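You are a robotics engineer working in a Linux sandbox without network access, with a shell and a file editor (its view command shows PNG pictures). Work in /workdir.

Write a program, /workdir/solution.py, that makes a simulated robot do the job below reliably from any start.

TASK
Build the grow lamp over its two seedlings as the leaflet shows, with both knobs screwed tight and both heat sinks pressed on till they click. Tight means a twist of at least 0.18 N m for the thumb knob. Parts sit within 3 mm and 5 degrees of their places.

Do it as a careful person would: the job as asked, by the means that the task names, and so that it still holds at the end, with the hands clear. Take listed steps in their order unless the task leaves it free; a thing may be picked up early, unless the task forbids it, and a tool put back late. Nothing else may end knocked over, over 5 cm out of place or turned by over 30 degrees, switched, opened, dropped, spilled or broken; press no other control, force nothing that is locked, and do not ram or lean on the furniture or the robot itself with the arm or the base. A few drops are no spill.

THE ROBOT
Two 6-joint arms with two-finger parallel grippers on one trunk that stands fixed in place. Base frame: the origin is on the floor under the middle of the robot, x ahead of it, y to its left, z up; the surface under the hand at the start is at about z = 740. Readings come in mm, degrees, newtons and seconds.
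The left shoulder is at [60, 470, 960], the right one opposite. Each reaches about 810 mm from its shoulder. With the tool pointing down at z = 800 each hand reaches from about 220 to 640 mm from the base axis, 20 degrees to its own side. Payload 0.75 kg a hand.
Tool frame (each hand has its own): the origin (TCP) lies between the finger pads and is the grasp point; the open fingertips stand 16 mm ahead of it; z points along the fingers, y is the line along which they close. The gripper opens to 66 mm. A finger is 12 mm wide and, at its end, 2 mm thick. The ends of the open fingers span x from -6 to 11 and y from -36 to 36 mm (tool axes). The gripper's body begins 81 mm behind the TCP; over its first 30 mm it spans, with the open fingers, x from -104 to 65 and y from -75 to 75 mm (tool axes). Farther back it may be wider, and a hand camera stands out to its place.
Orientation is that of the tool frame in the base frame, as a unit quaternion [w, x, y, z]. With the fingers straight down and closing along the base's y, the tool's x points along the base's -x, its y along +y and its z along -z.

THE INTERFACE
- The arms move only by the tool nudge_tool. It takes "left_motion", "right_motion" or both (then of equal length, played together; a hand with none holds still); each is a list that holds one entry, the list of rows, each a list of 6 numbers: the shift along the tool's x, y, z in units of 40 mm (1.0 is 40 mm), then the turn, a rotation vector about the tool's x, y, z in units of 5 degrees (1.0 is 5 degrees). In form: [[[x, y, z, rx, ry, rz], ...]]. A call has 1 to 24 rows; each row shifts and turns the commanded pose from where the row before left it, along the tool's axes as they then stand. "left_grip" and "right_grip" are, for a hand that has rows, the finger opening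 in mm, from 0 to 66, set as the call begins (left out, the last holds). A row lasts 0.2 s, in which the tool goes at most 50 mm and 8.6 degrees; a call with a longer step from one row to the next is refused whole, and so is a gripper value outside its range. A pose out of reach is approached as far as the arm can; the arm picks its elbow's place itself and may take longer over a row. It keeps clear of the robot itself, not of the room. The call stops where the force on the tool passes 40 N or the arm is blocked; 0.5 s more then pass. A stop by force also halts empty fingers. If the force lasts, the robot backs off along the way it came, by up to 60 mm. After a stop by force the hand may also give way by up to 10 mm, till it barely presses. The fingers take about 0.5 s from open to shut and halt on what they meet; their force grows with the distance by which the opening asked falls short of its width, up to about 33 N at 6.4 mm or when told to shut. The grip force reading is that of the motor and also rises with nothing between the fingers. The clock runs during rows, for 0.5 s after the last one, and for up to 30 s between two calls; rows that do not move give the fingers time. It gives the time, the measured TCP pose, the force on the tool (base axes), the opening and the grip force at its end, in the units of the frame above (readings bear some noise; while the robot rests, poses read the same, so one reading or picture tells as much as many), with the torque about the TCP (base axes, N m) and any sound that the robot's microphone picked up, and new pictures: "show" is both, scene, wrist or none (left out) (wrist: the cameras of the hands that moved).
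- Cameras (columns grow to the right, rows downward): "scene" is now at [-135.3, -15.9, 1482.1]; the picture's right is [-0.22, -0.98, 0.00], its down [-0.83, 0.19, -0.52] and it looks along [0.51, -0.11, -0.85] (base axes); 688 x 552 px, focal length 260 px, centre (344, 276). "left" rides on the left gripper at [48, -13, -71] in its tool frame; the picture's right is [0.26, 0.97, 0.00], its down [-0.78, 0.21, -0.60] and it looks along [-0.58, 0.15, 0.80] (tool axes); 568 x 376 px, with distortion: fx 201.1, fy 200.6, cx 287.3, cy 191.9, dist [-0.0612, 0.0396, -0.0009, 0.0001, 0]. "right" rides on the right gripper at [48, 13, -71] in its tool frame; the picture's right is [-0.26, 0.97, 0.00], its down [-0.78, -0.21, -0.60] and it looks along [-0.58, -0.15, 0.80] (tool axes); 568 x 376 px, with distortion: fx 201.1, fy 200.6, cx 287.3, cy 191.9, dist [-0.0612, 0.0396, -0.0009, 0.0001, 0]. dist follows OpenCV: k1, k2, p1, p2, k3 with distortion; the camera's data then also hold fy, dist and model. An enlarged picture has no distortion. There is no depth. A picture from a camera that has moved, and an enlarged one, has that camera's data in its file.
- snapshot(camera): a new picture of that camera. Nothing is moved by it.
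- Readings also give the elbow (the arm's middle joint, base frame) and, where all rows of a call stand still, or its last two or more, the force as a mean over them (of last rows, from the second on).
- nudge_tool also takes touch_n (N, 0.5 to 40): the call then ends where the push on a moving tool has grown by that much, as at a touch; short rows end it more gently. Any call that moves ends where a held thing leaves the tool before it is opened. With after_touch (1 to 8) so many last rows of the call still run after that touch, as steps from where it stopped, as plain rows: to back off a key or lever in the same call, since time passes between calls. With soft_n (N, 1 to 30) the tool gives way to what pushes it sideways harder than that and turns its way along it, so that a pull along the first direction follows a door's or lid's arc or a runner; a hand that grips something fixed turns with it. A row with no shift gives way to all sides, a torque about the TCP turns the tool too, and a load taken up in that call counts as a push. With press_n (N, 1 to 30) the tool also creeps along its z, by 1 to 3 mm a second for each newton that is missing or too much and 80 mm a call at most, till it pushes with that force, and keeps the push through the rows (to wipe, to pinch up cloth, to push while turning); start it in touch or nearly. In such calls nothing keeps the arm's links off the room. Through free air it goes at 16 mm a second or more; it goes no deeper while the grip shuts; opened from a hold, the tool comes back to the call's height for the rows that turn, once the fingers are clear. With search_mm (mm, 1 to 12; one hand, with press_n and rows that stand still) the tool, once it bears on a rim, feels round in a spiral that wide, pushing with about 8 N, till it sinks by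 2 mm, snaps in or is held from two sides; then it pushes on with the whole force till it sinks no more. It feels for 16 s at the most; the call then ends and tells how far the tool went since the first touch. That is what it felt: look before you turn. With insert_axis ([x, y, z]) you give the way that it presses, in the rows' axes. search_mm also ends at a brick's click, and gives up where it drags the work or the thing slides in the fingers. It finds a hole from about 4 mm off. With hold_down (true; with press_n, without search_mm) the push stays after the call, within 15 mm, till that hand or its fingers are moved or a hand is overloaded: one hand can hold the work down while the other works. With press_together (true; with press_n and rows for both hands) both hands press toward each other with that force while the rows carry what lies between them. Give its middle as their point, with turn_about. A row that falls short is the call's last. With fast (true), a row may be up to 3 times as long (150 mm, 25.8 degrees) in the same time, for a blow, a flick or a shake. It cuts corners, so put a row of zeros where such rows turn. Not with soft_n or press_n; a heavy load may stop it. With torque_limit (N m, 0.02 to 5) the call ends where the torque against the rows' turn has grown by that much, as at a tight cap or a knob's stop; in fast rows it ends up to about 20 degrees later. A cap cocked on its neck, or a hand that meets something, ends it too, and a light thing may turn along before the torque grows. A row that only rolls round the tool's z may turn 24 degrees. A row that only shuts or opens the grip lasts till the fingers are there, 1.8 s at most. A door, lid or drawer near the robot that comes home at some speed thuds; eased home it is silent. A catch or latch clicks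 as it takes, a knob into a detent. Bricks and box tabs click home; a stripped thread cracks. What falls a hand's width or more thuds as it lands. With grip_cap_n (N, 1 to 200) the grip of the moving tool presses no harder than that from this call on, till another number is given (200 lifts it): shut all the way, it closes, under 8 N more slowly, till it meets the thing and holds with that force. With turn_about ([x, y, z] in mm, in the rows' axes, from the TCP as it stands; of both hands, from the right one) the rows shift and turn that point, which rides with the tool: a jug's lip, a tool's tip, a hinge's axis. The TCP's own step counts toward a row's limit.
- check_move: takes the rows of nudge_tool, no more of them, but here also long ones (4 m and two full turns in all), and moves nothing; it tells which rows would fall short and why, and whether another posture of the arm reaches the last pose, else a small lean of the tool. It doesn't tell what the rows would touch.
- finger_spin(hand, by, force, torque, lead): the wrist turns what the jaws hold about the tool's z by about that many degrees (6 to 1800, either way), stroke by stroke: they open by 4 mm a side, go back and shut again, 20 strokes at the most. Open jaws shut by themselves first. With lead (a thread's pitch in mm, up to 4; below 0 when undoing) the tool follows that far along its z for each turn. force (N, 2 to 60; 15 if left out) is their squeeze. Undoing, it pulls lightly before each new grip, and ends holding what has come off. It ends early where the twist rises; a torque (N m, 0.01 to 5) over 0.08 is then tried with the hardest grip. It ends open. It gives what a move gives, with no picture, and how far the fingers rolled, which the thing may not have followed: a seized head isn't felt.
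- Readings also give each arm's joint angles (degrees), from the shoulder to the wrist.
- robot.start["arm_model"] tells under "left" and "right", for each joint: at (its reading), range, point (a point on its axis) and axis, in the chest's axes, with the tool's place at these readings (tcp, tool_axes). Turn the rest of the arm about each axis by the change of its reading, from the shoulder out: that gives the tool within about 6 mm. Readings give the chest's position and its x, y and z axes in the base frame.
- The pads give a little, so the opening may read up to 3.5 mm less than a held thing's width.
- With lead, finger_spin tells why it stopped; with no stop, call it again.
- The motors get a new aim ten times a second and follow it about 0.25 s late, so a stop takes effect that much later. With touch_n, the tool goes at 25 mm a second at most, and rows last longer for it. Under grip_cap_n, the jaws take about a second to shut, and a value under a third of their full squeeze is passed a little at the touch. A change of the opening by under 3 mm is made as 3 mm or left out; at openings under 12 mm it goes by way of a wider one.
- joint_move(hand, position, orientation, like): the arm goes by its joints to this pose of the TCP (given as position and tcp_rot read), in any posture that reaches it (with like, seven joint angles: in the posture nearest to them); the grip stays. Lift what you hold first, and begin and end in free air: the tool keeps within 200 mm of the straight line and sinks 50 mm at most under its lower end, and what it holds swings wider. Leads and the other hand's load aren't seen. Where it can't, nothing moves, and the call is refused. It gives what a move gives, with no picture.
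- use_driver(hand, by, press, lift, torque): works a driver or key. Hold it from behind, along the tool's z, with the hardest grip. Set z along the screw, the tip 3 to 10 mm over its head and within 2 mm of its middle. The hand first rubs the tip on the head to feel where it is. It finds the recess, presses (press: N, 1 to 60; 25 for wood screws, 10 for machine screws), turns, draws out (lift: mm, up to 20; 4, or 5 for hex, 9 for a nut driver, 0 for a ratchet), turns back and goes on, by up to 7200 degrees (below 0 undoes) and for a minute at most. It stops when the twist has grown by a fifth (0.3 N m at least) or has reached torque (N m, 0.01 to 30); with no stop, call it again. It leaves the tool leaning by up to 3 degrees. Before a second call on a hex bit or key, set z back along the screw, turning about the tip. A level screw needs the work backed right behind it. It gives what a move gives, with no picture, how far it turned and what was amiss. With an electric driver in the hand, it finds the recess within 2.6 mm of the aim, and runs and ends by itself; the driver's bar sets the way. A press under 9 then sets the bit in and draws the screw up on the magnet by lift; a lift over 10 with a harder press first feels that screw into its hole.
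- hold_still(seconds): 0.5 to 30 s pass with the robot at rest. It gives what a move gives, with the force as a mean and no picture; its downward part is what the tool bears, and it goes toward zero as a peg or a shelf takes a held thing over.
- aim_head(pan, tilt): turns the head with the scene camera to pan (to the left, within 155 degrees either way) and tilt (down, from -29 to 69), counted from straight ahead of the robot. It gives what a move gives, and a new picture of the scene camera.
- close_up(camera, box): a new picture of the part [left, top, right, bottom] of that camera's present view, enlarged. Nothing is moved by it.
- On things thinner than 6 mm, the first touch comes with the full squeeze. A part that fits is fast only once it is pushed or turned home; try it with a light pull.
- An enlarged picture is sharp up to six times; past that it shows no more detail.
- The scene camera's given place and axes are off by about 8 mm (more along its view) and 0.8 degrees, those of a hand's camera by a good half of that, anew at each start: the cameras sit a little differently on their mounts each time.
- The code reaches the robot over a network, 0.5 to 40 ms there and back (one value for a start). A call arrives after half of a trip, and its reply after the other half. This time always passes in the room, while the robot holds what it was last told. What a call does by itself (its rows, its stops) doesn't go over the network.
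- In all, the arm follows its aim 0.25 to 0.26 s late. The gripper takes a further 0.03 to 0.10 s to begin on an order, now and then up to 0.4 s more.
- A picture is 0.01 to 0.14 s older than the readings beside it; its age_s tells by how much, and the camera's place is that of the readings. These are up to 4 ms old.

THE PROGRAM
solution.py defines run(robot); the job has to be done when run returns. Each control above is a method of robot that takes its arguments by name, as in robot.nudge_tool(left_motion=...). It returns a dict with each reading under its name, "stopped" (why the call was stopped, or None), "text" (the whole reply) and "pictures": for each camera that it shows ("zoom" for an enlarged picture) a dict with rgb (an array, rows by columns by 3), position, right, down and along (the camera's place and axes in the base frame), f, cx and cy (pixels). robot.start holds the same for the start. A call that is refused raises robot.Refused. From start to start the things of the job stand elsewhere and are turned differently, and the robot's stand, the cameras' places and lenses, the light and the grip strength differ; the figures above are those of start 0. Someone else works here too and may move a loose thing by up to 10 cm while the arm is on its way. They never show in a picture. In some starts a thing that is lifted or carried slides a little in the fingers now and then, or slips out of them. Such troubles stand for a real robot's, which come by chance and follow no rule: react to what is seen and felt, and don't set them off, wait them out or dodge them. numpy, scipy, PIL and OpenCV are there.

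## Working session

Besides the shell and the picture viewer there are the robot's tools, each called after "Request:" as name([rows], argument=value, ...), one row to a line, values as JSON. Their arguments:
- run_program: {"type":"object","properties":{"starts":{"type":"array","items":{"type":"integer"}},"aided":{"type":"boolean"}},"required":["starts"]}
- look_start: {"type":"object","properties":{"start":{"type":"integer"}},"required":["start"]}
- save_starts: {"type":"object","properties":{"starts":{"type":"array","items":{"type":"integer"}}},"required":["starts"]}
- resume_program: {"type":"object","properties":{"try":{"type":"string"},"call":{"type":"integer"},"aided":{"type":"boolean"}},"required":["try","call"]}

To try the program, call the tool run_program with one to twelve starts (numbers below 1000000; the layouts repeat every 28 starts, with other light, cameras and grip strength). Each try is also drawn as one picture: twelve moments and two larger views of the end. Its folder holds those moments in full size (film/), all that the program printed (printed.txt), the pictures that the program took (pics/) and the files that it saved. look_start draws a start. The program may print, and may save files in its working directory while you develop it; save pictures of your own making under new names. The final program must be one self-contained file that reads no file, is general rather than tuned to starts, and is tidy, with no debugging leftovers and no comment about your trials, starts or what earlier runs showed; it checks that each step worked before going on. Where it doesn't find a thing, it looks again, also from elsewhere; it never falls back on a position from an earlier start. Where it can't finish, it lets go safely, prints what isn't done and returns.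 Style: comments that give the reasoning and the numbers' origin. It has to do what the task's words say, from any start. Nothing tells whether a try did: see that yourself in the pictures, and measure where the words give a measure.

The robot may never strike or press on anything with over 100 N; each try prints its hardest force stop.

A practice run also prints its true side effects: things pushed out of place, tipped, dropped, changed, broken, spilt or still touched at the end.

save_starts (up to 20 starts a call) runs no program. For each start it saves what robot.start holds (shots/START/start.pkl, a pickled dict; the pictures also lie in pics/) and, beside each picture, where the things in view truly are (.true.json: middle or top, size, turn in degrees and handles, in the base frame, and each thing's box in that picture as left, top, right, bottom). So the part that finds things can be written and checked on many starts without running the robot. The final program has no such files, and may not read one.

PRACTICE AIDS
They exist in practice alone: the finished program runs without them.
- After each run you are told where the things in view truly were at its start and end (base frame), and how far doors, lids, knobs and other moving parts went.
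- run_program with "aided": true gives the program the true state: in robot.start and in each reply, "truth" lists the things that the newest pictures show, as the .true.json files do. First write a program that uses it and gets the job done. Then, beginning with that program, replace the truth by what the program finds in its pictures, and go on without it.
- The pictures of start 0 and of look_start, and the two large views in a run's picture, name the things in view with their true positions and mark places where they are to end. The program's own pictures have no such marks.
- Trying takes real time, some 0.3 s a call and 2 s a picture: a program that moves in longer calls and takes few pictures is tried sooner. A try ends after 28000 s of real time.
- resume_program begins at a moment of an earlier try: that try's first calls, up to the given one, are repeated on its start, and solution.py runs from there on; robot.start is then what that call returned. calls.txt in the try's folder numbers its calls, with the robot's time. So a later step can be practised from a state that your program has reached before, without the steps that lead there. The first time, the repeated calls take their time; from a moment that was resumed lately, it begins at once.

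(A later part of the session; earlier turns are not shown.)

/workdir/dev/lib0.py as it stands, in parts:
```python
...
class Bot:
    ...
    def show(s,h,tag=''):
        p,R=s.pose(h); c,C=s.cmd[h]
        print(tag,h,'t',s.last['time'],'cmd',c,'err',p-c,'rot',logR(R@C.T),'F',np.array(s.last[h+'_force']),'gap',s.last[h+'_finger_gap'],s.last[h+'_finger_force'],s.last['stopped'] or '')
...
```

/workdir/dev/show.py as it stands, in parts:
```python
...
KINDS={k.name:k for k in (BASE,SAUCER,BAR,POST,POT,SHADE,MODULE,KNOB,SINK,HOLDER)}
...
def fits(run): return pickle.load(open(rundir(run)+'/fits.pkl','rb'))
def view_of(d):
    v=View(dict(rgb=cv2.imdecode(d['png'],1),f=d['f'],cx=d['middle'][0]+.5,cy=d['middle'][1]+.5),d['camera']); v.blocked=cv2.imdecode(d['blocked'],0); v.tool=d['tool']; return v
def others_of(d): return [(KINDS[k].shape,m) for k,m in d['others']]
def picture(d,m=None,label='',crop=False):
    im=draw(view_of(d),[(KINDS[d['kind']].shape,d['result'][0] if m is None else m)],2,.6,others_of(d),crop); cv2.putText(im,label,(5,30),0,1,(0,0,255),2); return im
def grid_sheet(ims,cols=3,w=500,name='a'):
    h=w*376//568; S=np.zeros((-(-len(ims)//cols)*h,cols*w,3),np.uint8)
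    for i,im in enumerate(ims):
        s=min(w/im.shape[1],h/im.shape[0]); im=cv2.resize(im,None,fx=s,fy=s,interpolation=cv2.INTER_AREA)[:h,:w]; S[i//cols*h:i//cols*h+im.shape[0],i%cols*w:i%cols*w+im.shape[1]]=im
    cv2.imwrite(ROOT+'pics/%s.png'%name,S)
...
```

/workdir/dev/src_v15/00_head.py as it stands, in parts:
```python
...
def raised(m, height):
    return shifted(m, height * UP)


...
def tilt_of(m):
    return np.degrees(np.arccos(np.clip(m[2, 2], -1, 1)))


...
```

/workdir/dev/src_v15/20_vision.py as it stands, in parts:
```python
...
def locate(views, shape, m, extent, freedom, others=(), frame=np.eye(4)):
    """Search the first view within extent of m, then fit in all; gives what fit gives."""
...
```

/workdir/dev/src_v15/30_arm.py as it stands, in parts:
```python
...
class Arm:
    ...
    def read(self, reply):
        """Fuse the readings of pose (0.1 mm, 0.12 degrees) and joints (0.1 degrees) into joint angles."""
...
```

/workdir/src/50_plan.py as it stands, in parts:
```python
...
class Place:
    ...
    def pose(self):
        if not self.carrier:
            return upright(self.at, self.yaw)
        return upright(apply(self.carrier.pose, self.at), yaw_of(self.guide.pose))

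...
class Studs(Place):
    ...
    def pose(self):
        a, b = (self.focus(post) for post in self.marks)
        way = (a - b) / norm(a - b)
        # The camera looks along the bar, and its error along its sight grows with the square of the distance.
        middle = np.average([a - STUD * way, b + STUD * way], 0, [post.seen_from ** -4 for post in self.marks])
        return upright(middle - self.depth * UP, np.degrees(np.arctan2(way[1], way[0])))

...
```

```bash
cd /workdir && cat src/20_vision.py && cat dev/show.py && cat dev/wrap.py | head -120
```

```text
# ---------------------------------------------------------------- pictures and outline fitting

SEEN = 0.45  # the share of an outline that must lie on edges; a wrong match gets about 0.3


def camera_pose(picture):
    u, _, v = np.linalg.svd(np.column_stack([picture["right"], picture["down"], picture["along"]]))
    return pose(picture["position"], u @ v)


def jogged(m, step, frame):
    """The pose m moved by a step (shifts, turns) given in that frame of the part."""
    return m @ frame @ pose(step[:3], step[3:]) @ inv(frame)


class View:
    """An enlarged (so undistorted) picture, with the camera's pose and whatever blocks its sight."""

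    def __init__(self, picture, camera):
        self.rgb = picture["rgb"]
        self.lab = cv2.cvtColor(self.rgb.astype(np.float32) / 255, cv2.COLOR_RGB2Lab)
        self.f = picture["f"]
        self.middle = np.array([picture["cx"], picture["cy"]]) - 0.5
        self.size = np.array(self.rgb.shape[1::-1])
        self.camera = camera
        self.blocked = np.zeros(self.rgb.shape[:2], np.uint8)

    def pixels(self, points, camera=None):
        seen = apply(inv(self.camera if camera is None else camera), points)
        return self.middle + self.f * seen[..., :2] / np.maximum(seen[..., 2:], 5.0)

    def block(self, corners):
        """Mark the picture of a convex body as not to be trusted."""
        hull = cv2.convexHull(np.clip(self.pixels(corners), -2e4, 2e4).astype(np.int32))
        cv2.fillConvexPoly(self.blocked, hull, 1)

    def open_at(self, uv):
        x, y = np.clip(np.round(uv), 0, self.size - 1).astype(int).T
        return (uv > 3).all(1) & (uv < self.size - 4).all(1) & (self.blocked[y, x] == 0)

    def scale(self, point):
        """Pixels per mm at that point."""
        return self.f / max(apply(inv(self.camera), point)[2], 20.0)

    def outline(self, shape, m, others=()):
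        """The edges of the shape at pose m that this view shows: samples, pixels, outward normals."""
        eye = self.camera[:3, 3]
        edges = shape.edges(apply(inv(m), eye))
        points = apply(m, edges.at)
        uv = self.pixels(points)
        keep = self.open_at(uv)
        for other, where in others:
            keep[keep] = ~other.hides(apply(inv(where), points[keep]), apply(inv(where), eye))
        edges, points, uv = edges.only(keep), points[keep], uv[keep]
        along = self.pixels(points + 0.05 * edges.along @ m[:3, :3].T) - uv
        normal = along[:, ::-1] * (1, -1) / (norm(along, axis=1)[:, None] + 1e-9)
        outward = self.pixels(points + 0.05 * edges.out @ m[:3, :3].T) - uv
        return edges, uv, normal * np.where((normal * outward).sum(1) < 0, -1, 1)[:, None]

    def find_edges(self, edges, uv, normal, span):
        """Look span pixels either way along each normal; gives the offsets and strengths of the best steps."""
        steps = np.arange(-span - 2, span + 2.01, 0.5)
        profile = 0
        for aside in (-2, -1, 0, 1, 2):
            at = (uv + aside * normal[:, ::-1] * (1, -1))[:, None] + steps[:, None] * normal[:, None]
            profile = profile + cv2.remap(self.lab, at.astype(np.float32), None, cv2.INTER_LINEAR,
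                                          borderMode=cv2.BORDER_REPLICATE) / 5
        change, steps = profile[:, :-4] - profile[:, 4:], steps[2:-2]
        # Against other things a part's colour says which way the step must go; a crease may go either way.
        strength = np.where(edges.hue.any(1)[:, None], np.maximum((change * edges.hue[:, None]).sum(2), 0),
                            norm(change, axis=2))
        peak = np.zeros(strength.shape, bool)
        peak[:, 1:-1] = (strength[:, 1:-1] >= strength[:, 2:]) & (strength[:, 1:-1] > strength[:, :-2])
        best = np.clip((np.sqrt(strength) * peak * np.exp(-(steps / span) ** 2)).argmax(1), 1, len(steps) - 2)
        a, b, c = (strength[np.arange(len(uv)), best + k] for k in (-1, 0, 1))
        offset = steps[best] + 0.25 * np.clip((a - c) / np.minimum(a - 2 * b + c, -1e-6), -2, 2)
        return offset, b * peak[np.arange(len(uv)), best]

    def search(self, shape, m, extent, others=(), frame=np.eye(4), budget=5000):
        """Try a grid of poses within extent of m (steps as in jogged); gives the best score and pose."""
        edges, uv, normal = self.outline(shape, m, others)
        if len(uv) < 8:
            return 0.0, m
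        few = slice(None, None, len(uv) // 160 + 1)
        edges, uv, normal, extent = edges.only(few), uv[few], normal[few], np.array(extent, float)
        # The grid is as fine as the budget allows, and the picture is blurred to match it.
        travel = extent * [np.percentile(norm(self.pixels(apply(jogged(m, d, frame), edges.at)) - uv, axis=1), 80)
                           for d in np.eye(6)]
        pitch = 1.5
        while np.prod(2 * np.round(travel / pitch) + 1) > budget:
            pitch *= 1.15
        counts = np.round(travel / pitch).astype(int)
        grid = np.array(list(itertools.product(*[np.arange(-n, n + 1) / max(n, 1) for n in counts])))
        moves = grid * extent
        turned = apply(inv(frame), edges.at) @ Rotation.from_rotvec(-moves[:, 3:], degrees=True).as_matrix()
        shrink = max(1.0, pitch / 2)
        small = cv2.resize(cv2.GaussianBlur(self.lab, (0, 0), 0.45 * pitch), None, fx=1 / shrink, fy=1 / shrink)
        gx, gy = (cv2.Sobel(small, cv2.CV_32F, dx, 1 - dx) * pitch / shrink / 6 for dx in (1, 0))
        cells = np.clip((self.pixels(apply(m @ frame, turned + moves[:, None, :3])) + 0.5) / shrink, 0,
                        np.array(small.shape[1::-1]) - 1).astype(int)
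        score = np.zeros(len(moves))
        for i, ((c, s), hue, weight) in enumerate(zip(normal, edges.hue, edges.weight)):
            x, y = gx[cells[:, i, 1], cells[:, i, 0]], gy[cells[:, i, 1], cells[:, i, 0]]
            step = np.maximum(-(c * x + s * y) @ hue, 0) if hue.any() else norm(c * x + s * y, axis=1)
            score += weight * np.tanh(np.maximum(step - norm(c * y - s * x, axis=1), 0) / 5)
        score *= (1 - 0.03 * (grid ** 2).sum(1)) / (edges.weight.sum() + 3)
        best = jogged(m, moves[score.argmax()], frame)
        if pitch > 3.5:
            return self.search(shape, best, extent * np.minimum(1.7 / np.maximum(counts, 1), 0.7), others, frame)
        return score.max(), best


def edge_weights(edges, offset, strength, span):
    """Faint edges and those far off the outline count for little."""
    return edges.weight * np.clip(strength / 8, 0, 1) / (1 + (offset / (0.3 * span)) ** 2) ** 2


def fit(views, shape, start, freedom, spans=(2.5, 1.5, 1.0, 0.7), others=(), prior=None, frame=np.eye(4)):
    """Refine a pose till the shape's edges lie on those in the views.

    freedom is how far the pose may be from the prior (steps as in jogged), spans how far
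    edges are sought in each round (mm). Gives the pose, the matched share of the outline and the covariance.
    """
    m, prior, stiffness = start, start if prior is None else prior, np.diag(1 / np.square(freedom, dtype=float))
    for span_mm in spans:
        found = []
        for view in views:
            edges, uv, normal = view.outline(shape, m, others)
            if len(uv):
                span = max(2.0, span_mm * view.scale(m[:3, 3]))
                offset, strength = view.find_edges(edges, uv, normal, span)
                found.append((view, edges, uv + offset[:, None] * normal, normal, strength, span))
        if not found:
            return m, 0.0, inv(stiffness)
        for _ in range(3):
            drift = inv(prior @ frame) @ m @ frame
            lhs, rhs = stiffness.copy(), -stiffness @ np.r_[drift[:3, 3], turn_of(drift[:3, :3])]
            matched = total = 0
            for view, edges, target, normal, strength, span in found:
                miss = [((view.pixels(apply(jogged(m, d, frame), edges.at)) - target) * normal).sum(1)
                        for d in np.vstack([np.zeros(6), 0.01 * np.eye(6)])]
                slope = (np.column_stack(miss[1:]) - miss[0][:, None]) / 0.01
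                # Neighbouring samples err alike, so each is taken as good to half a search span only.
                weight = edge_weights(edges, miss[0], strength, span) / (0.5 * span) ** 2
                lhs += slope.T @ (weight[:, None] * slope)
                rhs -= slope.T @ (weight * miss[0])
                matched += edges.weight[(np.abs(miss[0]) < 0.55 * span) & (strength > 2.5)].sum()
                total += edges.weight.sum()
            step = np.linalg.solve(lhs, rhs)
            m, share = jogged(m, step, frame), matched / (total + 3)
    return m, share, inv(lhs)


def locate(views, shape, m, extent, freedom, others=(), frame=np.eye(4)):
    """Search the first view within extent of m, then fit in all; gives what fit gives."""
    count = int(np.ceil(extent[5] / 12))  # the outline is worked out anew every 24 degrees
    yaws = (np.arange(count) * 2 + 1 - count) * extent[5] / count if count else [0]
    extent = (*extent[:5], extent[5] / max(count, 1))
    _, start = max((views[0].search(shape, jogged(m, (0, 0, 0, 0, 0, yaw), frame), extent, others, frame)
                    for yaw in yaws), key=lambda found: found[0])
    # The prior keeps the height and tilt that are expected, at the place and turn that were found.
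    drift = inv(m @ frame) @ start @ frame
    prior = jogged(m, (*drift[:2, 3], 0, 0, 0, yaw_of(drift)), frame)
    pixel = 1 / views[0].scale(start[:3, 3])
    return fit(views, shape, start, freedom, np.maximum((1.6, 1.1, 0.7, 0.6), np.array((6, 4, 3, 2.5)) * pixel),
               others, prior, frame)
# show.py run i j k... : overlays of fits
exec(open('/workdir/dev/base.py').read()); exec(src('15'))
KINDS={k.name:k for k in (BASE,SAUCER,BAR,POST,POT,SHADE,MODULE,KNOB,SINK,HOLDER)}
KINDS.update({'%s/%d'%(k.name,round(tilt_of(f.shape.frame))):f for k in list(KINDS.values()) for f in k.falls})
def rundir(r): return sorted(glob.glob(ROOT+'runs/%s*'%r))[0]
def fits(run): return pickle.load(open(rundir(run)+'/fits.pkl','rb'))
def view_of(d):
    v=View(dict(rgb=cv2.imdecode(d['png'],1),f=d['f'],cx=d['middle'][0]+.5,cy=d['middle'][1]+.5),d['camera']); v.blocked=cv2.imdecode(d['blocked'],0); v.tool=d['tool']; return v
def others_of(d): return [(KINDS[k].shape,m) for k,m in d['others']]
def picture(d,m=None,label='',crop=False):
    im=draw(view_of(d),[(KINDS[d['kind']].shape,d['result'][0] if m is None else m)],2,.6,others_of(d),crop); cv2.putText(im,label,(5,30),0,1,(0,0,255),2); return im
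def grid_sheet(ims,cols=3,w=500,name='a'):
    h=w*376//568; S=np.zeros((-(-len(ims)//cols)*h,cols*w,3),np.uint8)
    for i,im in enumerate(ims):
        s=min(w/im.shape[1],h/im.shape[0]); im=cv2.resize(im,None,fx=s,fy=s,interpolation=cv2.INTER_AREA)[:h,:w]; S[i//cols*h:i//cols*h+im.shape[0],i%cols*w:i%cols*w+im.shape[1]]=im
    cv2.imwrite(ROOT+'pics/%s.png'%name,S)
if __name__=='__main__':
    F=fits(sys.argv[1]); I=list(map(int,sys.argv[2:])); ims=[picture(F[i],label='%d %.2f'%(i,F[i]['result'][1])) for i in I]
    grid_sheet(ims,*((2,720) if len(I)<=4 else (3,500)))


# ================================================================ development wrapper
import sys, pickle, time, base64, zlib, traceback, functools
np.set_printoptions(precision=2, suppress=True, linewidth=220)
KINDS={k.name:k for k in (BASE,SAUCER,BAR,POST,POT,SHADE,MODULE,KNOB,SINK,HOLDER)}
KINDS.update({'%s/%d'%(k.name,round(tilt_of(f.shape.frame))):f for k in list(KINDS.values()) for f in k.falls})
KEY={k:n for n,k in KINDS.items()}
NAMES={'lamp base':BASE,'pot saucer':SAUCER,'lamp bar':BAR,'square post':POST,'seedling pot':POT,'lamp shade':SHADE,'light module':MODULE,'thumb knob':KNOB,'heat sink':SINK,'post holder':HOLDER}
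class DEV: out=None; n=0; t=0; depth=0; fits=[]; g=None; done=[]; log=[]; last=None; truth=None; pics=0
def P(*a): print('%4d %5.0f '%(DEV.n,DEV.t)+'  '*DEV.depth+' '.join(map(str,a)),file=DEV.out,flush=True)
def v6(m): return np.r_[m[:3,3],turn_of(m[:3,:3])]
def kname(shape): return next((n for n,k in KINDS.items() if k.shape is shape),'?')
def brief(x):
    if isinstance(x,Arm): return x.name[0].upper()
    if isinstance(x,Thing): return '%s%s'%(KEY[x.kind],x.at.round().astype(int))
    if isinstance(x,Kind): return KEY.get(x,x.name)
    if isinstance(x,Place): return ('place' if x.carrier else 'spot')+str(x.pose[:3,3].round().astype(int))
    if isinstance(x,np.ndarray) and x.shape==(4,4): return str(x[:3,3].round(1))
    if isinstance(x,(tuple,list)): return '('+','.join(map(brief,x))+')'
    if isinstance(x,float): return '%.2f'%x
    return str(x)
def traced(cls,name,inline=False):
    f=getattr(cls,name)
    @functools.wraps(f)
    def w(self,*a,**k):
        if not inline: P(name,*map(brief,a))
        DEV.depth+=1
        try: r=f(self,*a,**k)
        except Trouble as e:
            if not hasattr(e,'told'): e.told=1; P('TROUBLE',e)
            raise
        finally: DEV.depth-=1
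        if inline: P(name,*map(brief,a),'->',brief(r))
        elif r is False: P('-> False')
        return r
    setattr(cls,name,w)
_call=Rig.call
def call(self,name,**k):
    DEV.n+=1; r=_call(self,name,**k)
    if 'time' in r: DEV.t=r['time']
    if 'left_position' in r: DEV.last=r
    DEV.log.append((name,k,{a:b for a,b in r.items() if a not in('pictures','truth')},[(a.q.copy(),a.aim) for a in self.arms]))
    extra=[l for l in r.get('text','').split('\n') if re.search('heard|reach',l) and 'none' not in l.lower()]
    if r.get('stopped') or extra: P('!!',name,r.get('stopped'),extra)
    return r
Rig.call=call
_fit=fit
def fit(views,shape,start,freedom,spans=(2.5,1.5,1.,.7),others=(),prior=None,frame=np.eye(4)):
    r=_fit(views,shape,start,freedom,spans,others,prior,frame); ref=getattr(DEV,'ref',None); ref=start if ref is None else ref
    i=len(DEV.fits); v=views[0]
    if hasattr(v,'tool'):
        P('fit#%d %s %.2f'%(i,kname(shape),r[1]),r[0][:3,3],'yaw %.1f tilt %.1f'%(yaw_of(r[0]),tilt_of(r[0])),'d',v6(inv(ref@frame)@r[0]@frame).round(1))
        DEV.fits.append(dict(n=DEV.n,png=cv2.imencode('.png',v.rgb)[1],blocked=cv2.imencode('.png',v.blocked)[1],f=v.f,middle=v.middle,camera=v.camera,tool=v.tool,kind=kname(shape),ref=ref,start=start,args=getattr(DEV,'args',None),freedom=freedom,others=[(kname(s),m) for s,m in others],frame=frame,result=r))
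    return r
_locate=locate
def locate(views,shape,m,extent,*a,**k):
    DEV.ref=m; DEV.args=extent
    try: return _locate(views,shape,m,extent,*a,**k)
    finally: DEV.ref=DEV.args=None
_line,_glide,_grip=Arm.line,Arm.glide,Arm.grip
def rt(arm,e,at):
    u=at[:2]-arm.shoulder[:2]; u=u/norm(u); return np.array([e[:2]@u,e[1]*u[0]-e[0]*u[1],e[2]]).round(1)
def line(self,goal,*a,**k):
    r=_line(self,goal,*a,**k); p=self.hold[:3,3] if self.load else np.zeros(3)
    if VERBOSE: P('line z%.1f'%goal[2,3],'err',rt(self,apply(self.tool,p)-apply(goal,p),goal[:3,3]),turn_of(self.tool[:3,:3]@goal[:3,:3].T).round(1),'F',DEV.last[self.name+'_force'],self.gap)
    return r
def glide(self,goal,point=(0,0,0),*a,**k):
    n=DEV.n; r=_glide(self,goal,point,*a,**k)
    if VERBOSE: P('glide %d'%(DEV.n-n),'err',rt(self,apply(self.tool,point)-apply(goal,point),goal[:3,3]),turn_of(self.tool[:3,:3]@goal[:3,:3].T).round(1))
    return r
def grip(self,*a,**k):
    r=_grip(self,*a,**k)
    if VERBOSE: P('grip',a,r,DEV.last[self.name+'_finger_force'])
    return r
Arm.line,Arm.glide,Arm.grip=line,glide,grip
for n_ in TRACED:
    if hasattr(Builder,n_): traced(Builder,n_)
for n_ in ('plan','sits','tap','plan_righting'): traced(Builder,n_,True)
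def state(g):
    return dict(n=DEV.n,things=[{**t.__dict__,'kind':KEY[t.kind]} for t in g.things],done=list(DEV.done),
        rig={k:v for k,v in g.__dict__.items() if k not in('robot','arms','things','base','active','fallen','phantoms','sought','goal') and not callable(v)},
        arms=[{**{k:v for k,v in a.__dict__.items() if k!='rig'},'lens':{**a.lens,'rgb':0*a.lens['rgb']},'load':g.things.index(a.load) if a.load else None} for a in g.arms])
def checkpoint(g,tag):
    open('cp_%s.bin'%tag,'wb').write(zlib.compress(pickle.dumps(state(g)))); P('CHECKPOINT',tag,'call',DEV.n)
def restore(robot,s):
    g=Builder.__new__(Builder); g.robot=robot; g.__dict__.update(s['rig']); g.things=[]; g.arms=[]
    for d in s['things']:
        t=Thing.__new__(Thing); t.__dict__.update(d); t.kind=KINDS[d['kind']]; g.things.append(t)
    for d in s['arms']:
        a=Arm.__new__(Arm); a.__dict__.update(d); a.rig=g; a.load=None if d['load'] is None else g.things[d['load']]; g.arms.append(a)
    g.base=g.all(BASE)[0]; g.active=g.arms[0]; DEV.n=s['n']; DEV.replay=list(s['done']); DEV.done=list(s['done']); DEV.last=robot.start
    return g
_mount=Builder.mount
def mount(self,kind,*a,**k):
    if getattr(DEV,'replay',None): return self.things[DEV.replay.pop(0)]
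    if len(DEV.done)>=STOP_AFTER: raise StopIteration
    t=_mount(self,kind,*a,**k); DEV.done.append(self.things.index(t)); checkpoint(self,len(DEV.done)); return t
Builder.mount=mount
def true_of(name,at):
    T=[t for t in DEV.last.get('truth') or [] if name in t['name']]
    t=min(T,key=lambda t:norm(np.array(t['centre'][:2])-at[:2]),default=None)
    return t and (t['centre'],t['yaw'],t['tilt'])
def report(a,tag):
    r=DEV.last; P(tag,'tool',a.tool[:3,3],'yaw %.1f'%yaw_of(a.tool),'gap',a.gap,r[a.name+'_finger_force'],'F',r[a.name+'_force'],'T',r[a.name+'_torque'])
def said(r): P('TEXT',[l for l in r['text'].split('\n') if not re.match(r'(left|right|chest|head|time|truth)',l)])
def true_things(g):
    r=g.call('snapshot',camera='scene'); return r.get('truth') or []
def run(robot):
    DEV.out=open('out.txt','w'); DEV.n=0; DEV.fits=[]; DEV.done=[]; DEV.log=[]; DEV.depth=0; DEV.replay=None; t0=time.process_time()
    try:
        if STATE: g=restore(robot,pickle.loads(zlib.decompress(base64.b64decode(STATE))))
        else:
            g=Builder(robot); begin(g); checkpoint(g,0)
        DEV.g=g; experiment(g)
    except StopIteration: pass
    except Exception as e:
        P('END',traceback.format_exc() if not isinstance(e,Trouble) else e); print('FAILED',repr(e))
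    finally:
        P('cpu %.0f'%(time.process_time()-t0)); pickle.dump(DEV.fits,open('fits.pkl','wb')); pickle.dump(DEV.log,open('log.pkl','wb')); DEV.out.close()
```

```bash
cd /workdir && cat src/15_parts.py && sed -n 1,60p src/50_plan.py
```

```text
# ---------------------------------------------------------------- the parts (sizes measured in close-ups)

HOLE, STUD = 52.0, 118.0  # from the lamp's middle to its big holes and to its posts
PLATE, SHOULDER, POST_TOP, BAR_TOP = 14.5, 140.0, 164.0, 14.0


class Kind:
    """A sort of part: its shape, and how it is gripped.

    symmetry is the turn that leaves it looking the same (0: round); keyed says that its turn counts at its
    place. tip is the lowest height on it that the fingertips may go to; headings and offsets list the grips.
    bulk is a solid that takes room but is not fitted in pictures. fill is how much of the part's picture must
    have its colour; thread how far it has to be screwed down.
    Any part may slide 10 mm in the fingers and still be held, and one that is gripped low by slide mm more.
    """

    def __init__(self, name, shape, symmetry=0, keyed=False, width=0.0, tip=0.0, headings=range(0, 360, 15),
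                 offsets=(0,), force=200, bulk=None, fill=0.5, thread=0.0, slide=0.0):
        self.name, self.shape, self.symmetry, self.keyed = name, shape, symmetry, keyed
        self.width, self.tip, self.headings, self.offsets, self.force = width, tip, headings, offsets, force
        self.bulk = [apply(shape.frame, solid.hull) for solid in shape.solids + ((bulk,) if bulk else ())]
        self.extra, self.falls = bulk, []  # falls: the kinds that stand for this one lying or upturned
        # For one of those: the upright kind, the kind after a quarter turn, and the grip's place along its x.
        self.proper, self.next, self.waist = self, None, 0.0
        self.height = max(hull[:, 2].max() for hull in self.bulk)
        self.radius = norm(shape.hull[:, :2], axis=1).max()
        self.fill, self.thread, self.slide = fill, thread, slide
        self.opening = min(66.0, width + 20)
        self.hover = self.height - tip + 12  # how far above the grip the open fingers are clear of it
        self.per_mm = np.degrees(1 / max(shape.high[0], 25))  # the turn that moves its ends by 1 mm
        self.surround = 35 if name == "bar" else shape.high[0] * 1.25 + 15  # how much round its place is looked at

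    def grip(self, heading, lean, offset=0.0):
        """The tool's pose in the part's frame. The pads bear 9 mm ahead of the TCP and end 16 mm ahead of it."""
        c, s = np.cos(np.radians(lean)), np.sin(np.radians(lean))
        return (upright((self.waist, 0, 0), heading)
                @ tool_pose((-offset - 9 * s, 0, self.tip + 16 * c + 6 * abs(s)), 0, lean))

    def stance(self, m):
        """The pose by which a part seen at m is gripped: a tilt of a few degrees is more likely an error of sight."""
        pivot = pose((self.waist, 0, self.tip))
        return m if tilt_of(m) > 4 else standing(m @ pivot) @ inv(pivot)

    def may_lie(self, tilt, level, width):
        """Add a way in which the part comes to rest after a fall, tipped by tilt towards its x, as a kind of its own.

        It is then gripped at that level of its axis, where it has that width.
        """
        frame = pose(by=(0, tilt, 0)) @ pose((0, 0, -self.shape.high[2] / 2))
        frame = raised(frame, -apply(frame, self.shape.hull)[:, 2].min())
        waist, _, height = apply(frame, (0, 0, level))
        sideways = tilt < 180
        kind = Kind(self.name, Shape(*self.shape.solids, frame=frame), 360 * sideways, sideways, width,
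                    max(height - 9, 2.5), range(0, 360, 180 if sideways else 15), force=self.force, bulk=self.extra,
                    fill=self.fill)
        # A quarter turn stands a lying part up, and lays an upturned one on its side.
        kind.proper, kind.waist, kind.next = self, waist, self if sideways else self.falls[0]
        self.falls.append(kind)

    def tipping(self, heading, lean):
        """This lying kind's frame within that of the next, once the hand has swung from that lean to the other side."""
        return self.next.shape.frame @ inv(self.shape.frame) @ upright((0, 0, 0), 180 * (lean > 0) - heading)


BASE = Kind("base", Shape(
    Solid(WHITE, [(0, 0), (3.6, 0), (6, 2.4, .4), (6, PLATE - 2.4, .4), (3.6, PLATE, .4), (0, PLATE)],
          core=(130, 44), spacing=6),
    Solid(WHITE, [(5.8, 14), (9, 14), (9, 20.5, .2, .2), (5.8, 20.5, .2, .3)], core=(90, 33), spacing=6),
    *[Solid(BLACK, [(10.3, 10), (14.3, 10), (14.3, PLATE, 1, 1, 1), (14.3, 38, 1, .5), (12.3, 38, 0, .3),
                    (10.3, 36, 0, .3)], (x, 0), (0, 0)) for x in (-STUD, STUD)]), 180)

SAUCER = Kind("saucer", Shape(
    Solid(GREEN, [(0, 0), (7.3, 0), (8, 1, 1), (8, 12.2, 1), (7.2, 13, 1), (5.3, 13, 0, .3), (5.3, 2.5), (0, 2.5)],
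          core=(87, 30), spacing=4),
    *[Solid(GREEN, [(21.4, 2.5, 0, .2), (24, 2.5, 0, .2), (24, 12.5, .7, .7), (21.4, 12.5, .7, .7)], (x, 0))
      for x in (-HOLE, HOLE)],
    Solid(GREEN, [(0, 2.5), (6, 2.5), (6, 33.3, .4, .3), (0, 34)], core=(0, 9.5))),
    180, True, width=12, tip=14, headings=(90, 270))

# Only the pot is fitted in pictures, but its leaves take room. It is thin plastic, so the grip is capped.
POT = Kind("pot", Shape(
    Solid(CLAY, [(0, 0), (20.1, 0, 1, 0, 1), (24.3, 38.5), (26.2, 38.5, 1, .3, 1), (26.2, 50.5, 1, .5),
                 (24.1, 50.5, 0, 1), (24.1, 46), (0, 46)])),
    width=52.4, tip=33, force=15, fill=0.12, bulk=Solid(GREEN, [(0, 50), (30, 50), (30, 80), (0, 80)]))

POST = Kind("post", Shape(
    Solid(STEEL, [(0, 0), (9.7, .3, 1, .5), (10, 1, 0, 0, .5), (10, SHOULDER - 1), (9.7, SHOULDER - .3, 1, .5),
                  (9, SHOULDER), (0, SHOULDER)], core=(0, 0), bevel=0.28),
    Solid(STEEL, [(0, SHOULDER), (3.9, SHOULDER, 0, 0, .5), (3.9, 162, .3, 0, .5), (2.95, POST_TOP, 1, .5),
                  (0, POST_TOP)], spacing=1.2)),
    90, True, width=20, tip=105, headings=(0, 90, 180, 270), slide=22)

HOLDER = Kind("post holder", Shape(
    Solid(WOOD, [(0, 0), (5, 0, 1), (5, 10, 1, .3), (0, 10)], core=(17, 53), spacing=4),
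    *[Solid(WOOD, [(11.7, 9), (16.7, 9, 0, 0, .5), (16.7, 28, .5, .5), (11.7, 28, 0, .7)], (0, y), (0, 0))
      for y in (-33, 33)]), 180, fill=0.3)

BAR_BORES = [(sign * x, 0, r) for sign in (-1, 1) for x, r in ((HOLE, 18.2), (STUD, 4.2))]
BAR = Kind("bar", Shape(
    Solid(WHITE, [(0, 0), (5, 0, .7, 0, .5), (5, BAR_TOP, .7, .3), (0, BAR_TOP)], core=(129, 21), spacing=5),
    *[Solid(WHITE, [(r, 0, .3, .3), (r + 2, 0), (r + 2, BAR_TOP), (r, BAR_TOP, 1, 1)], (x, y), spacing=1 + r / 12)
      for x, y, r in BAR_BORES], bores=BAR_BORES),
    180, True, width=52, tip=1.5, headings=(0, 180), offsets=(0, 30, 60, 90))

KNOB = Kind("knob", Shape(
    Solid(BLACK, [(4.2, 0, 0, .7), (9, 0, 1, .5, 1), (9, 15), (4.2, 15)], spacing=1.5),
    Solid(BLACK, [(0, 13.5), (13.8, 13.5, 1, .2), (13.8, 24.8, 1, .2), (12.6, 26, 1, .2), (0, 26)],
          spacing=1.2, lobes=0.7)),
    45, width=28.5, tip=11, thread=7)

SHADE = Kind("shade", Shape(
    Solid(BLACK, [(14, 0, 0, .5), (16.4, 0, 1), (17.9, 1.5, 1, 0, 1), (17.9, 26), (23, 26, 1, .2, 1), (23, 37, 1, .4),
                  (20, 37, 0, .2, 1), (20, 42.5, 1, .2), (18.5, 44, 1, .4), (14.5, 44, 0, .3), (13.3, 42.8, 0, .3),
                  (13.3, 36), (8.8, 36, .5, .3), (8.8, 26, .5, .3)])),
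    width=46, tip=27.5)

MODULE = Kind("light module", Shape(
    Solid(PINK, [(0, 0), (12, 0, 1), (13, 1, 1, 0, 1), (13, 17, 1, .2), (12, 18, 1, .2), (9, 18, 0, 1),
                 (6, 18, 0, 1), (3, 18, 0, 1), (0, 18)], spacing=2)),
    width=26, tip=9)

SINK = Kind("heat sink", Shape(
    Solid(BLUE, [(0, 17), (20.4, 17, 0, .5), (20.4, 0, .5, 1), (24, 0, 1, .5, 1), (24, 22, 1, .3), (0, 22)]),
    *[Solid(BLUE, [(0, 21), (1, 21, 0, 0, .3), (1, 31, .7, .4), (0, 31)], (6 * i, 0), (0, half - 1), spacing=3.5)
      for i, half in enumerate((14, 19.7, 22.6, 23.6, 22.6, 19.7, 14), -3)]),
    180, True, width=48, tip=4, slide=15)

# The tilts follow from the edges on which each profile can rest.
POT.may_lie(81, 44, 52.4)
POST.may_lie(90, 105, 20)
SHADE.may_lie(78.3, 31.5, 46)
SHADE.may_lie(180, 12, 35.8)
KNOB.may_lie(90, 19.5, 28.5)
KNOB.may_lie(68, 19.5, 28.5)
KNOB.may_lie(180, 6, 18)
MODULE.may_lie(90, 12, 26)
MODULE.may_lie(180, 9, 26)
SINK.may_lie(90, 14, 48)
SINK.may_lie(180, 11, 48)

# The shut fingertips press on top of the fins, across them so that they can't wedge between two.
FINS = Kind("heat sink", SINK.shape, width=-20, tip=31,
            headings=[h % 360 for h in range(-45, 226, 15) if not 45 < h < 135])

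# Sections of one finger: z, x from and to, y from and to (outwards from its pad); tool axes.
FINGER = [(17, -6.5, 7.5, 0, 3), (-25, -17, 19, 1.5, 20), (-50, -24, 26, 3, 29), (-64, -28, 30, 4, 31)]


def finger_sections(gap, side):
    return np.array([[(x, side * (gap / 2 + y), z) for x in (x0, x1) for y in (y0, y1)]
                     for z, x0, x1, y0, y1 in FINGER], float)


def grid(*spans, pitch=14.0):
    """Points that fill a box."""
    return np.array(list(itertools.product(*[np.linspace(a, b, int(np.ceil((b - a) / pitch)) + 1) for a, b in spans])))


# The gripper behind its fingers, with some room to spare: finger rail, camera bracket, camera, motor.
BODY = np.vstack([grid((-36, 36), (-80, 80), (-74, -74)), grid((-24, 24), (-80, 80), (-112, -112)),
                  grid((-109, -36), (-48, 48), (-76, -76)), grid((-109, -109), (-48, 48), (-140, -90)),
                  grid((40, 70), (-36, 36), (-60, -60)), grid((72, 72), (-36, 36), (-115, -74)),
                  grid((45, 45), (-42, 42), (-225, -120))])


def gripper_points(gap):
    """The fingers' last 6 mm are left out: they go close to the table, whose height is known only that well."""
    corners = np.array([finger_sections(gap, side) for side in (-1, 1)])
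    fingers = np.linspace(corners[:, :-1], corners[:, 1:], 4).reshape(-1, 3)
    return np.vstack([np.minimum(fingers, (np.inf, np.inf, 10)), BODY])


class Thing:
    """A part as last seen."""

    def __init__(self, kind, m):
        self.kind, self.pose = kind, m
        self.measured = self.fitted = False  # seen by a hand's camera; built in
        self.seen_from = 1000.0  # the camera's distance when it was last measured as a place for another part
        self.turned, self.twists = 0, []  # how far a knob has been screwed, and the twists felt on the way

    @property
    def at(self):
        return self.pose[:3, 3]


# ---------------------------------------------------------------- planning grips

LEANS = range(0, 55, 5)  # beyond 50 degrees the hand's camera meets the table
SMALL = (POST, POT, KNOB, SHADE, MODULE, SINK)


class Place:
    """Where a part goes: a point in the frame of the thing that carries it (none: a spot on the table).

    depth is how far the part travels from first meeting its carrier till it is seated, and over how much
    higher it must be to come in sideways. It is turned like its carrier, or like the thing given as guide.
    """

    def __init__(self, carrier, at, depth=0.0, over=0.0, yaw=0.0, guide=None):
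        self.carrier, self.at, self.depth, self.yaw = carrier, np.array(at, float), depth, yaw
        self.clear, self.guide, self.marks = depth + over, guide or carrier, [carrier] if carrier else []

    @property
    def pose(self):
        if not self.carrier:
            return upright(self.at, self.yaw)
        return upright(apply(self.carrier.pose, self.at), yaw_of(self.guide.pose))

    def focus(self, mark):
        """The point of that mark that matters for this place."""
        return raised(self.pose, self.depth)[:3, 3]

    def holds(self, thing):
        """Whether the thing is seated here, as far as sight can tell. On the table it need only stand."""
        miss = inv(self.pose) @ thing.pose
        seated = norm(miss[:2, 3]) < 4 and miss[2, 3] < 3 + thing.kind.thread
        return tilt_of(miss) < 3.5 and (seated or not self.carrier)


class Studs(Place):
    """The bar's place, given by the tips of the two studs."""

    def __init__(self, posts):
        super().__init__(posts[0], (0, 0, 0), POST_TOP - SHOULDER)
        self.marks = posts

    @property
    def pose(self):
        a, b = (self.focus(post) for post in self.marks)
        way = (a - b) / norm(a - b)
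        # The camera looks along the bar, and its error along its sight grows with the square of the distance.
        middle = np.average([a - STUD * way, b + STUD * way], 0, [post.seen_from ** -4 for post in self.marks])
        return upright(middle - self.depth * UP, np.degrees(np.arctan2(way[1], way[0])))

    def focus(self, mark):
        return apply(mark.pose, (0, 0, POST_TOP))


def cheapest(options):
    """The option with the least first entry, or one that costs infinitely much."""
    return min(options, key=lambda option: option[0], default=(np.inf,))
```

```bash
cd /workdir && export OMP_NUM_THREADS=1 && cat > dev/t30.py <<'EOF'
import sys
sys.argv=sys.argv
exec(open('/workdir/dev/show.py').read().split("if __name__")[0])
F=fits('050_start111')
import time
ims=[]
for i in (200,202):
    d=F[i]; v=view_of(d); k=KINDS[d['kind']]; print(i,d['kind'],d['args'],d['freedom'],d['result'][1], d['ref'][:3,3])
    for ext,fr in (((8,8,6,0,0,0),(5,5,3,3,3,.01)),((8,8,6,0,0,0),(5,5,3,10,10,.01)),((6,6,4,15,15,0),(5,5,3,10,10,.01))):
        t=time.time()
        m,s,_=locate([v],k.shape,d['ref'],ext,fr,others_of(d)); print(ext,fr,round(s,2),m[:3,3].round(1),round(tilt_of(m),1),round(time.time()-t,1))
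    best=[]
    for a in range(0,360,60):
        t=time.time()
        m0=raised(d['ref'],2)@pose(by=(10*np.cos(np.radians(a)),10*np.sin(np.radians(a)),0))
        m,s,_=locate([v],k.shape,m0,(8,8,6,0,0,0),(5,5,3,3,3,.01),others_of(d)); print(a,round(s,2),m[:3,3].round(1),round(tilt_of(m),1),round(time.time()-t,1)); best.append((s,m))
    s,m=max(best,key=lambda b:b[0]); ims.append(picture(d,m,'%.2f'%s))
grid_sheet(ims,2,720)
EOF
python3 dev/t30.py; grep -n "light module\|TROUBLE" runs/050_start111/out.txt | grep -v "fit#\|stock#" | tail -40
```

```text
200 light module (14, 14, 6, 0, 0, 0.0) (5, 5, 3.0, 3, 3, 0.01) 0.38560885608856094 [558.89  -2.09 918.53]
(8, 8, 6, 0, 0, 0) (5, 5, 3, 3, 3, 0.01) 0.36 [552.   -1.3 921.7] 1.4 0.2
(8, 8, 6, 0, 0, 0) (5, 5, 3, 10, 10, 0.01) 0.37 [552.7  -0.9 921.7] 2.9 0.2
(6, 6, 4, 15, 15, 0) (5, 5, 3, 10, 10, 0.01) 0.94 [557.    0.6 923. ] 21.8 0.3
0 0.22 [555.7   4.3 922.3] 9.9 0.2
60 0.42 [556.4   0.1 921.5] 9.8 0.2
120 0.38 [557.9   0.6 921.4] 9.7 0.2
180 0.46 [555.7  -0.7 922.1] 11.4 0.2
240 0.37 [555.7   2.6 921. ] 10.0 0.2
300 0.3 [552.8   2.9 920.2] 9.1 0.2
202 light module (14, 14, 2, 0, 0, 0.0) (5, 5, 1.0, 0.7, 0.7, 0.01) 0.212406015037594 [558.89  -2.09 918.53]
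(8, 8, 6, 0, 0, 0) (5, 5, 3, 3, 3, 0.01) 0.36 [552.5  -0.7 921.6] 0.6 0.2
(8, 8, 6, 0, 0, 0) (5, 5, 3, 10, 10, 0.01) 0.35 [553.7  -1.  921.8] 4.0 0.2
(6, 6, 4, 15, 15, 0) (5, 5, 3, 10, 10, 0.01) 0.96 [557.    0.6 923.2] 21.8 0.4
0 0.26 [557.8   6.3 921.5] 10.6 0.2
60 0.39 [556.4   0.2 921.8] 9.6 0.2
120 0.4 [553.4  -3.  922. ] 9.1 0.2
180 0.48 [555.7  -0.7 922.3] 11.3 0.2
240 0.38 [556.    2.7 921. ] 10.1 0.2
300 0.34 [552.6   2.6 920.5] 8.5 0.2
485: 914  1517 mount light module place[555  -2 919]
486: 914  1517   plan light module[ 527 -276  740] place[555  -2 919] -> (6.71,R,(105,35,0),place[555  -2 919],(315,35,0))
487: 914  1517   plan light module[454 244 740] place[555  -2 919] -> (6.82,L,(90,35,0),place[555  -2 919],(225,35,0))
488: 914  1517   pick R light module[ 527 -276  740] (105,35,0)
494: 931  1543   let_go R light module
495: 934  1546   LOST light module
502: 949  1564     forget light module[559  -2 919]
503: 949  1564     TROUBLE the light module is not seen where it was put
510: 963  1580     forget light module[559  -2 919]
511: 963  1580     TROUBLE the light module is not seen where it was put
518: 978  1598     forget light module[559  -2 919]
519: 978  1598     TROUBLE the light module is not seen where it was put
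526: 992  1614     forget light module[559  -2 919]
527: 992  1614     TROUBLE the light module is not seen where it was put
529: 993  1620 END the light module is not seen where it was put
```

```bash
cd /workdir && sed -n 484,503p runs/050_start111/out.txt | cut -c1-220; cat dev/e_in.py; cat build.sh; cat dev/t11.py
```

```text
 914  1517 CHECKPOINT 8 call 914
 914  1517 mount light module place[555  -2 919]
 914  1517   plan light module[ 527 -276  740] place[555  -2 919] -> (6.71,R,(105,35,0),place[555  -2 919],(315,35,0))
 914  1517   plan light module[454 244 740] place[555  -2 919] -> (6.82,L,(90,35,0),place[555  -2 919],(225,35,0))
 914  1517   pick R light module[ 527 -276  740] (105,35,0)
 916  1522     fit#197 light module 0.96 [ 526.85 -276.08  740.32] yaw 0.0 tilt 0.4 d [ 0.1  0.1  0.3 -0.4 -0.1  0. ]
 921  1529   put R place[555  -2 919] (315,35,0)
 923  1535     fit#198 light module 0.96 [573.67 -18.45 942.63] yaw -61.7 tilt 0.4 d [-0.3 -0.7  0.4  0.2  0.1 -0. ]
 924  1535     fit#199 shade 0.83 [555.1   -1.55 881.53] yaw 88.1 tilt 0.2 d [ 0.2  0.  -0.2  0.   0.  -0. ]
 931  1543     tap R place[555  -2 919] [551.1  -6.2 943.7] -> 1.00
 931  1543   let_go R light module
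 934  1546   LOST light module
 934  1546   recover
 937  1551     survey [555.4   -5.7  967.66]
 945  1557       stock#11 gone () new () missing ()
 947  1564     fit#200 light module 0.39 [552.43  -1.01 921.45] yaw 88.1 tilt 1.2 d [ 0.9  6.5  2.9 -0.3  1.2 -0. ]
 948  1564     fit#201 shade 0.81 [554.67  -0.21 881.73] yaw 88.1 tilt 0.2 d [ 1.4  0.4  0.2  0.   0.  -0. ]
 949  1564     fit#202 light module 0.21 [555.18   2.02 919.2 ] yaw 88.1 tilt 0.1 d [ 4.   3.8  0.7  0.  -0.1 -0. ]
 949  1564     forget light module[559  -2 919]
 949  1564     TROUBLE the light module is not seen where it was put
# each kind of part is lost once in its very place
_put=Builder.put
class D: lost=set()
def put(self,arm,place,grip):
    _put(self,arm,place,grip); thing=arm.load
    if place.carrier and thing.kind not in D.lost and not self.snapped:
        D.lost.add(thing.kind); self.let_go(arm,thing.kind); self.things.remove(thing); self.fallen+=(thing.kind,)
        P('LOST',thing.kind.name); raise Trouble('forced loss of the '+thing.kind.name)
Builder.put=put
#!/bin/bash
# build.sh [final] | [-s checkpoint.bin] [-n stop_after] [-q] [extra.py]
cd /workdir
if [ "$1" = final ]; then cat src/*.py > solution.py; exit; fi
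S=""; N=99; V=True; X=""
while [ $# -gt 0 ]; do case $1 in -s) S=$(base64 -w0 $2); python3 -c "import pickle,zlib;print('resume at call',pickle.loads(zlib.decompress(open('$2','rb').read()))['n'])"; shift;; -n) N=$2; shift;; -q) V=False;; *) X=$1;; esac; shift; done
{ cat src/*.py; echo; echo "STATE='$S'; STOP_AFTER=$N; VERBOSE=$V; TRACED='mount pick put let_go calibrate screw stroke press straighten drag make_room set_aside open_up recover survey find_lamp move_lamp forget'.split()"; cat dev/wrap.py $X; } > solution.py
python3 -c "exec(open('solution.py').read())"
import glob,re,collections
R=collections.defaultdict(list)
for f in sorted(glob.glob('/workdir/runs/0[34]*_start*/out.txt')):
    kind=None; cur=None
    for l in open(f):
        if m:=re.search(r'pick . ([a-z ]+)[\[/]',l): kind=m[1]
        if m:=re.search(r'put . (place|spot)\[.*\] \(([-\d.]+),(\w+),',l):
            cur=[0,f.split('/')[-2]] if m[1]=='place' else None
            if cur: R[kind,int(m[3])//10*10].append(cur)
        if ' tap ' in l and cur: cur[0]+=1
for k in sorted(R):
    n=sorted(x[0] for x in R[k]); print(k,len(n),'mean %.1f'%(sum(n)/len(n)),'worst',[(a,b) for a,b in sorted(R[k])[-4:] if a>6])
```

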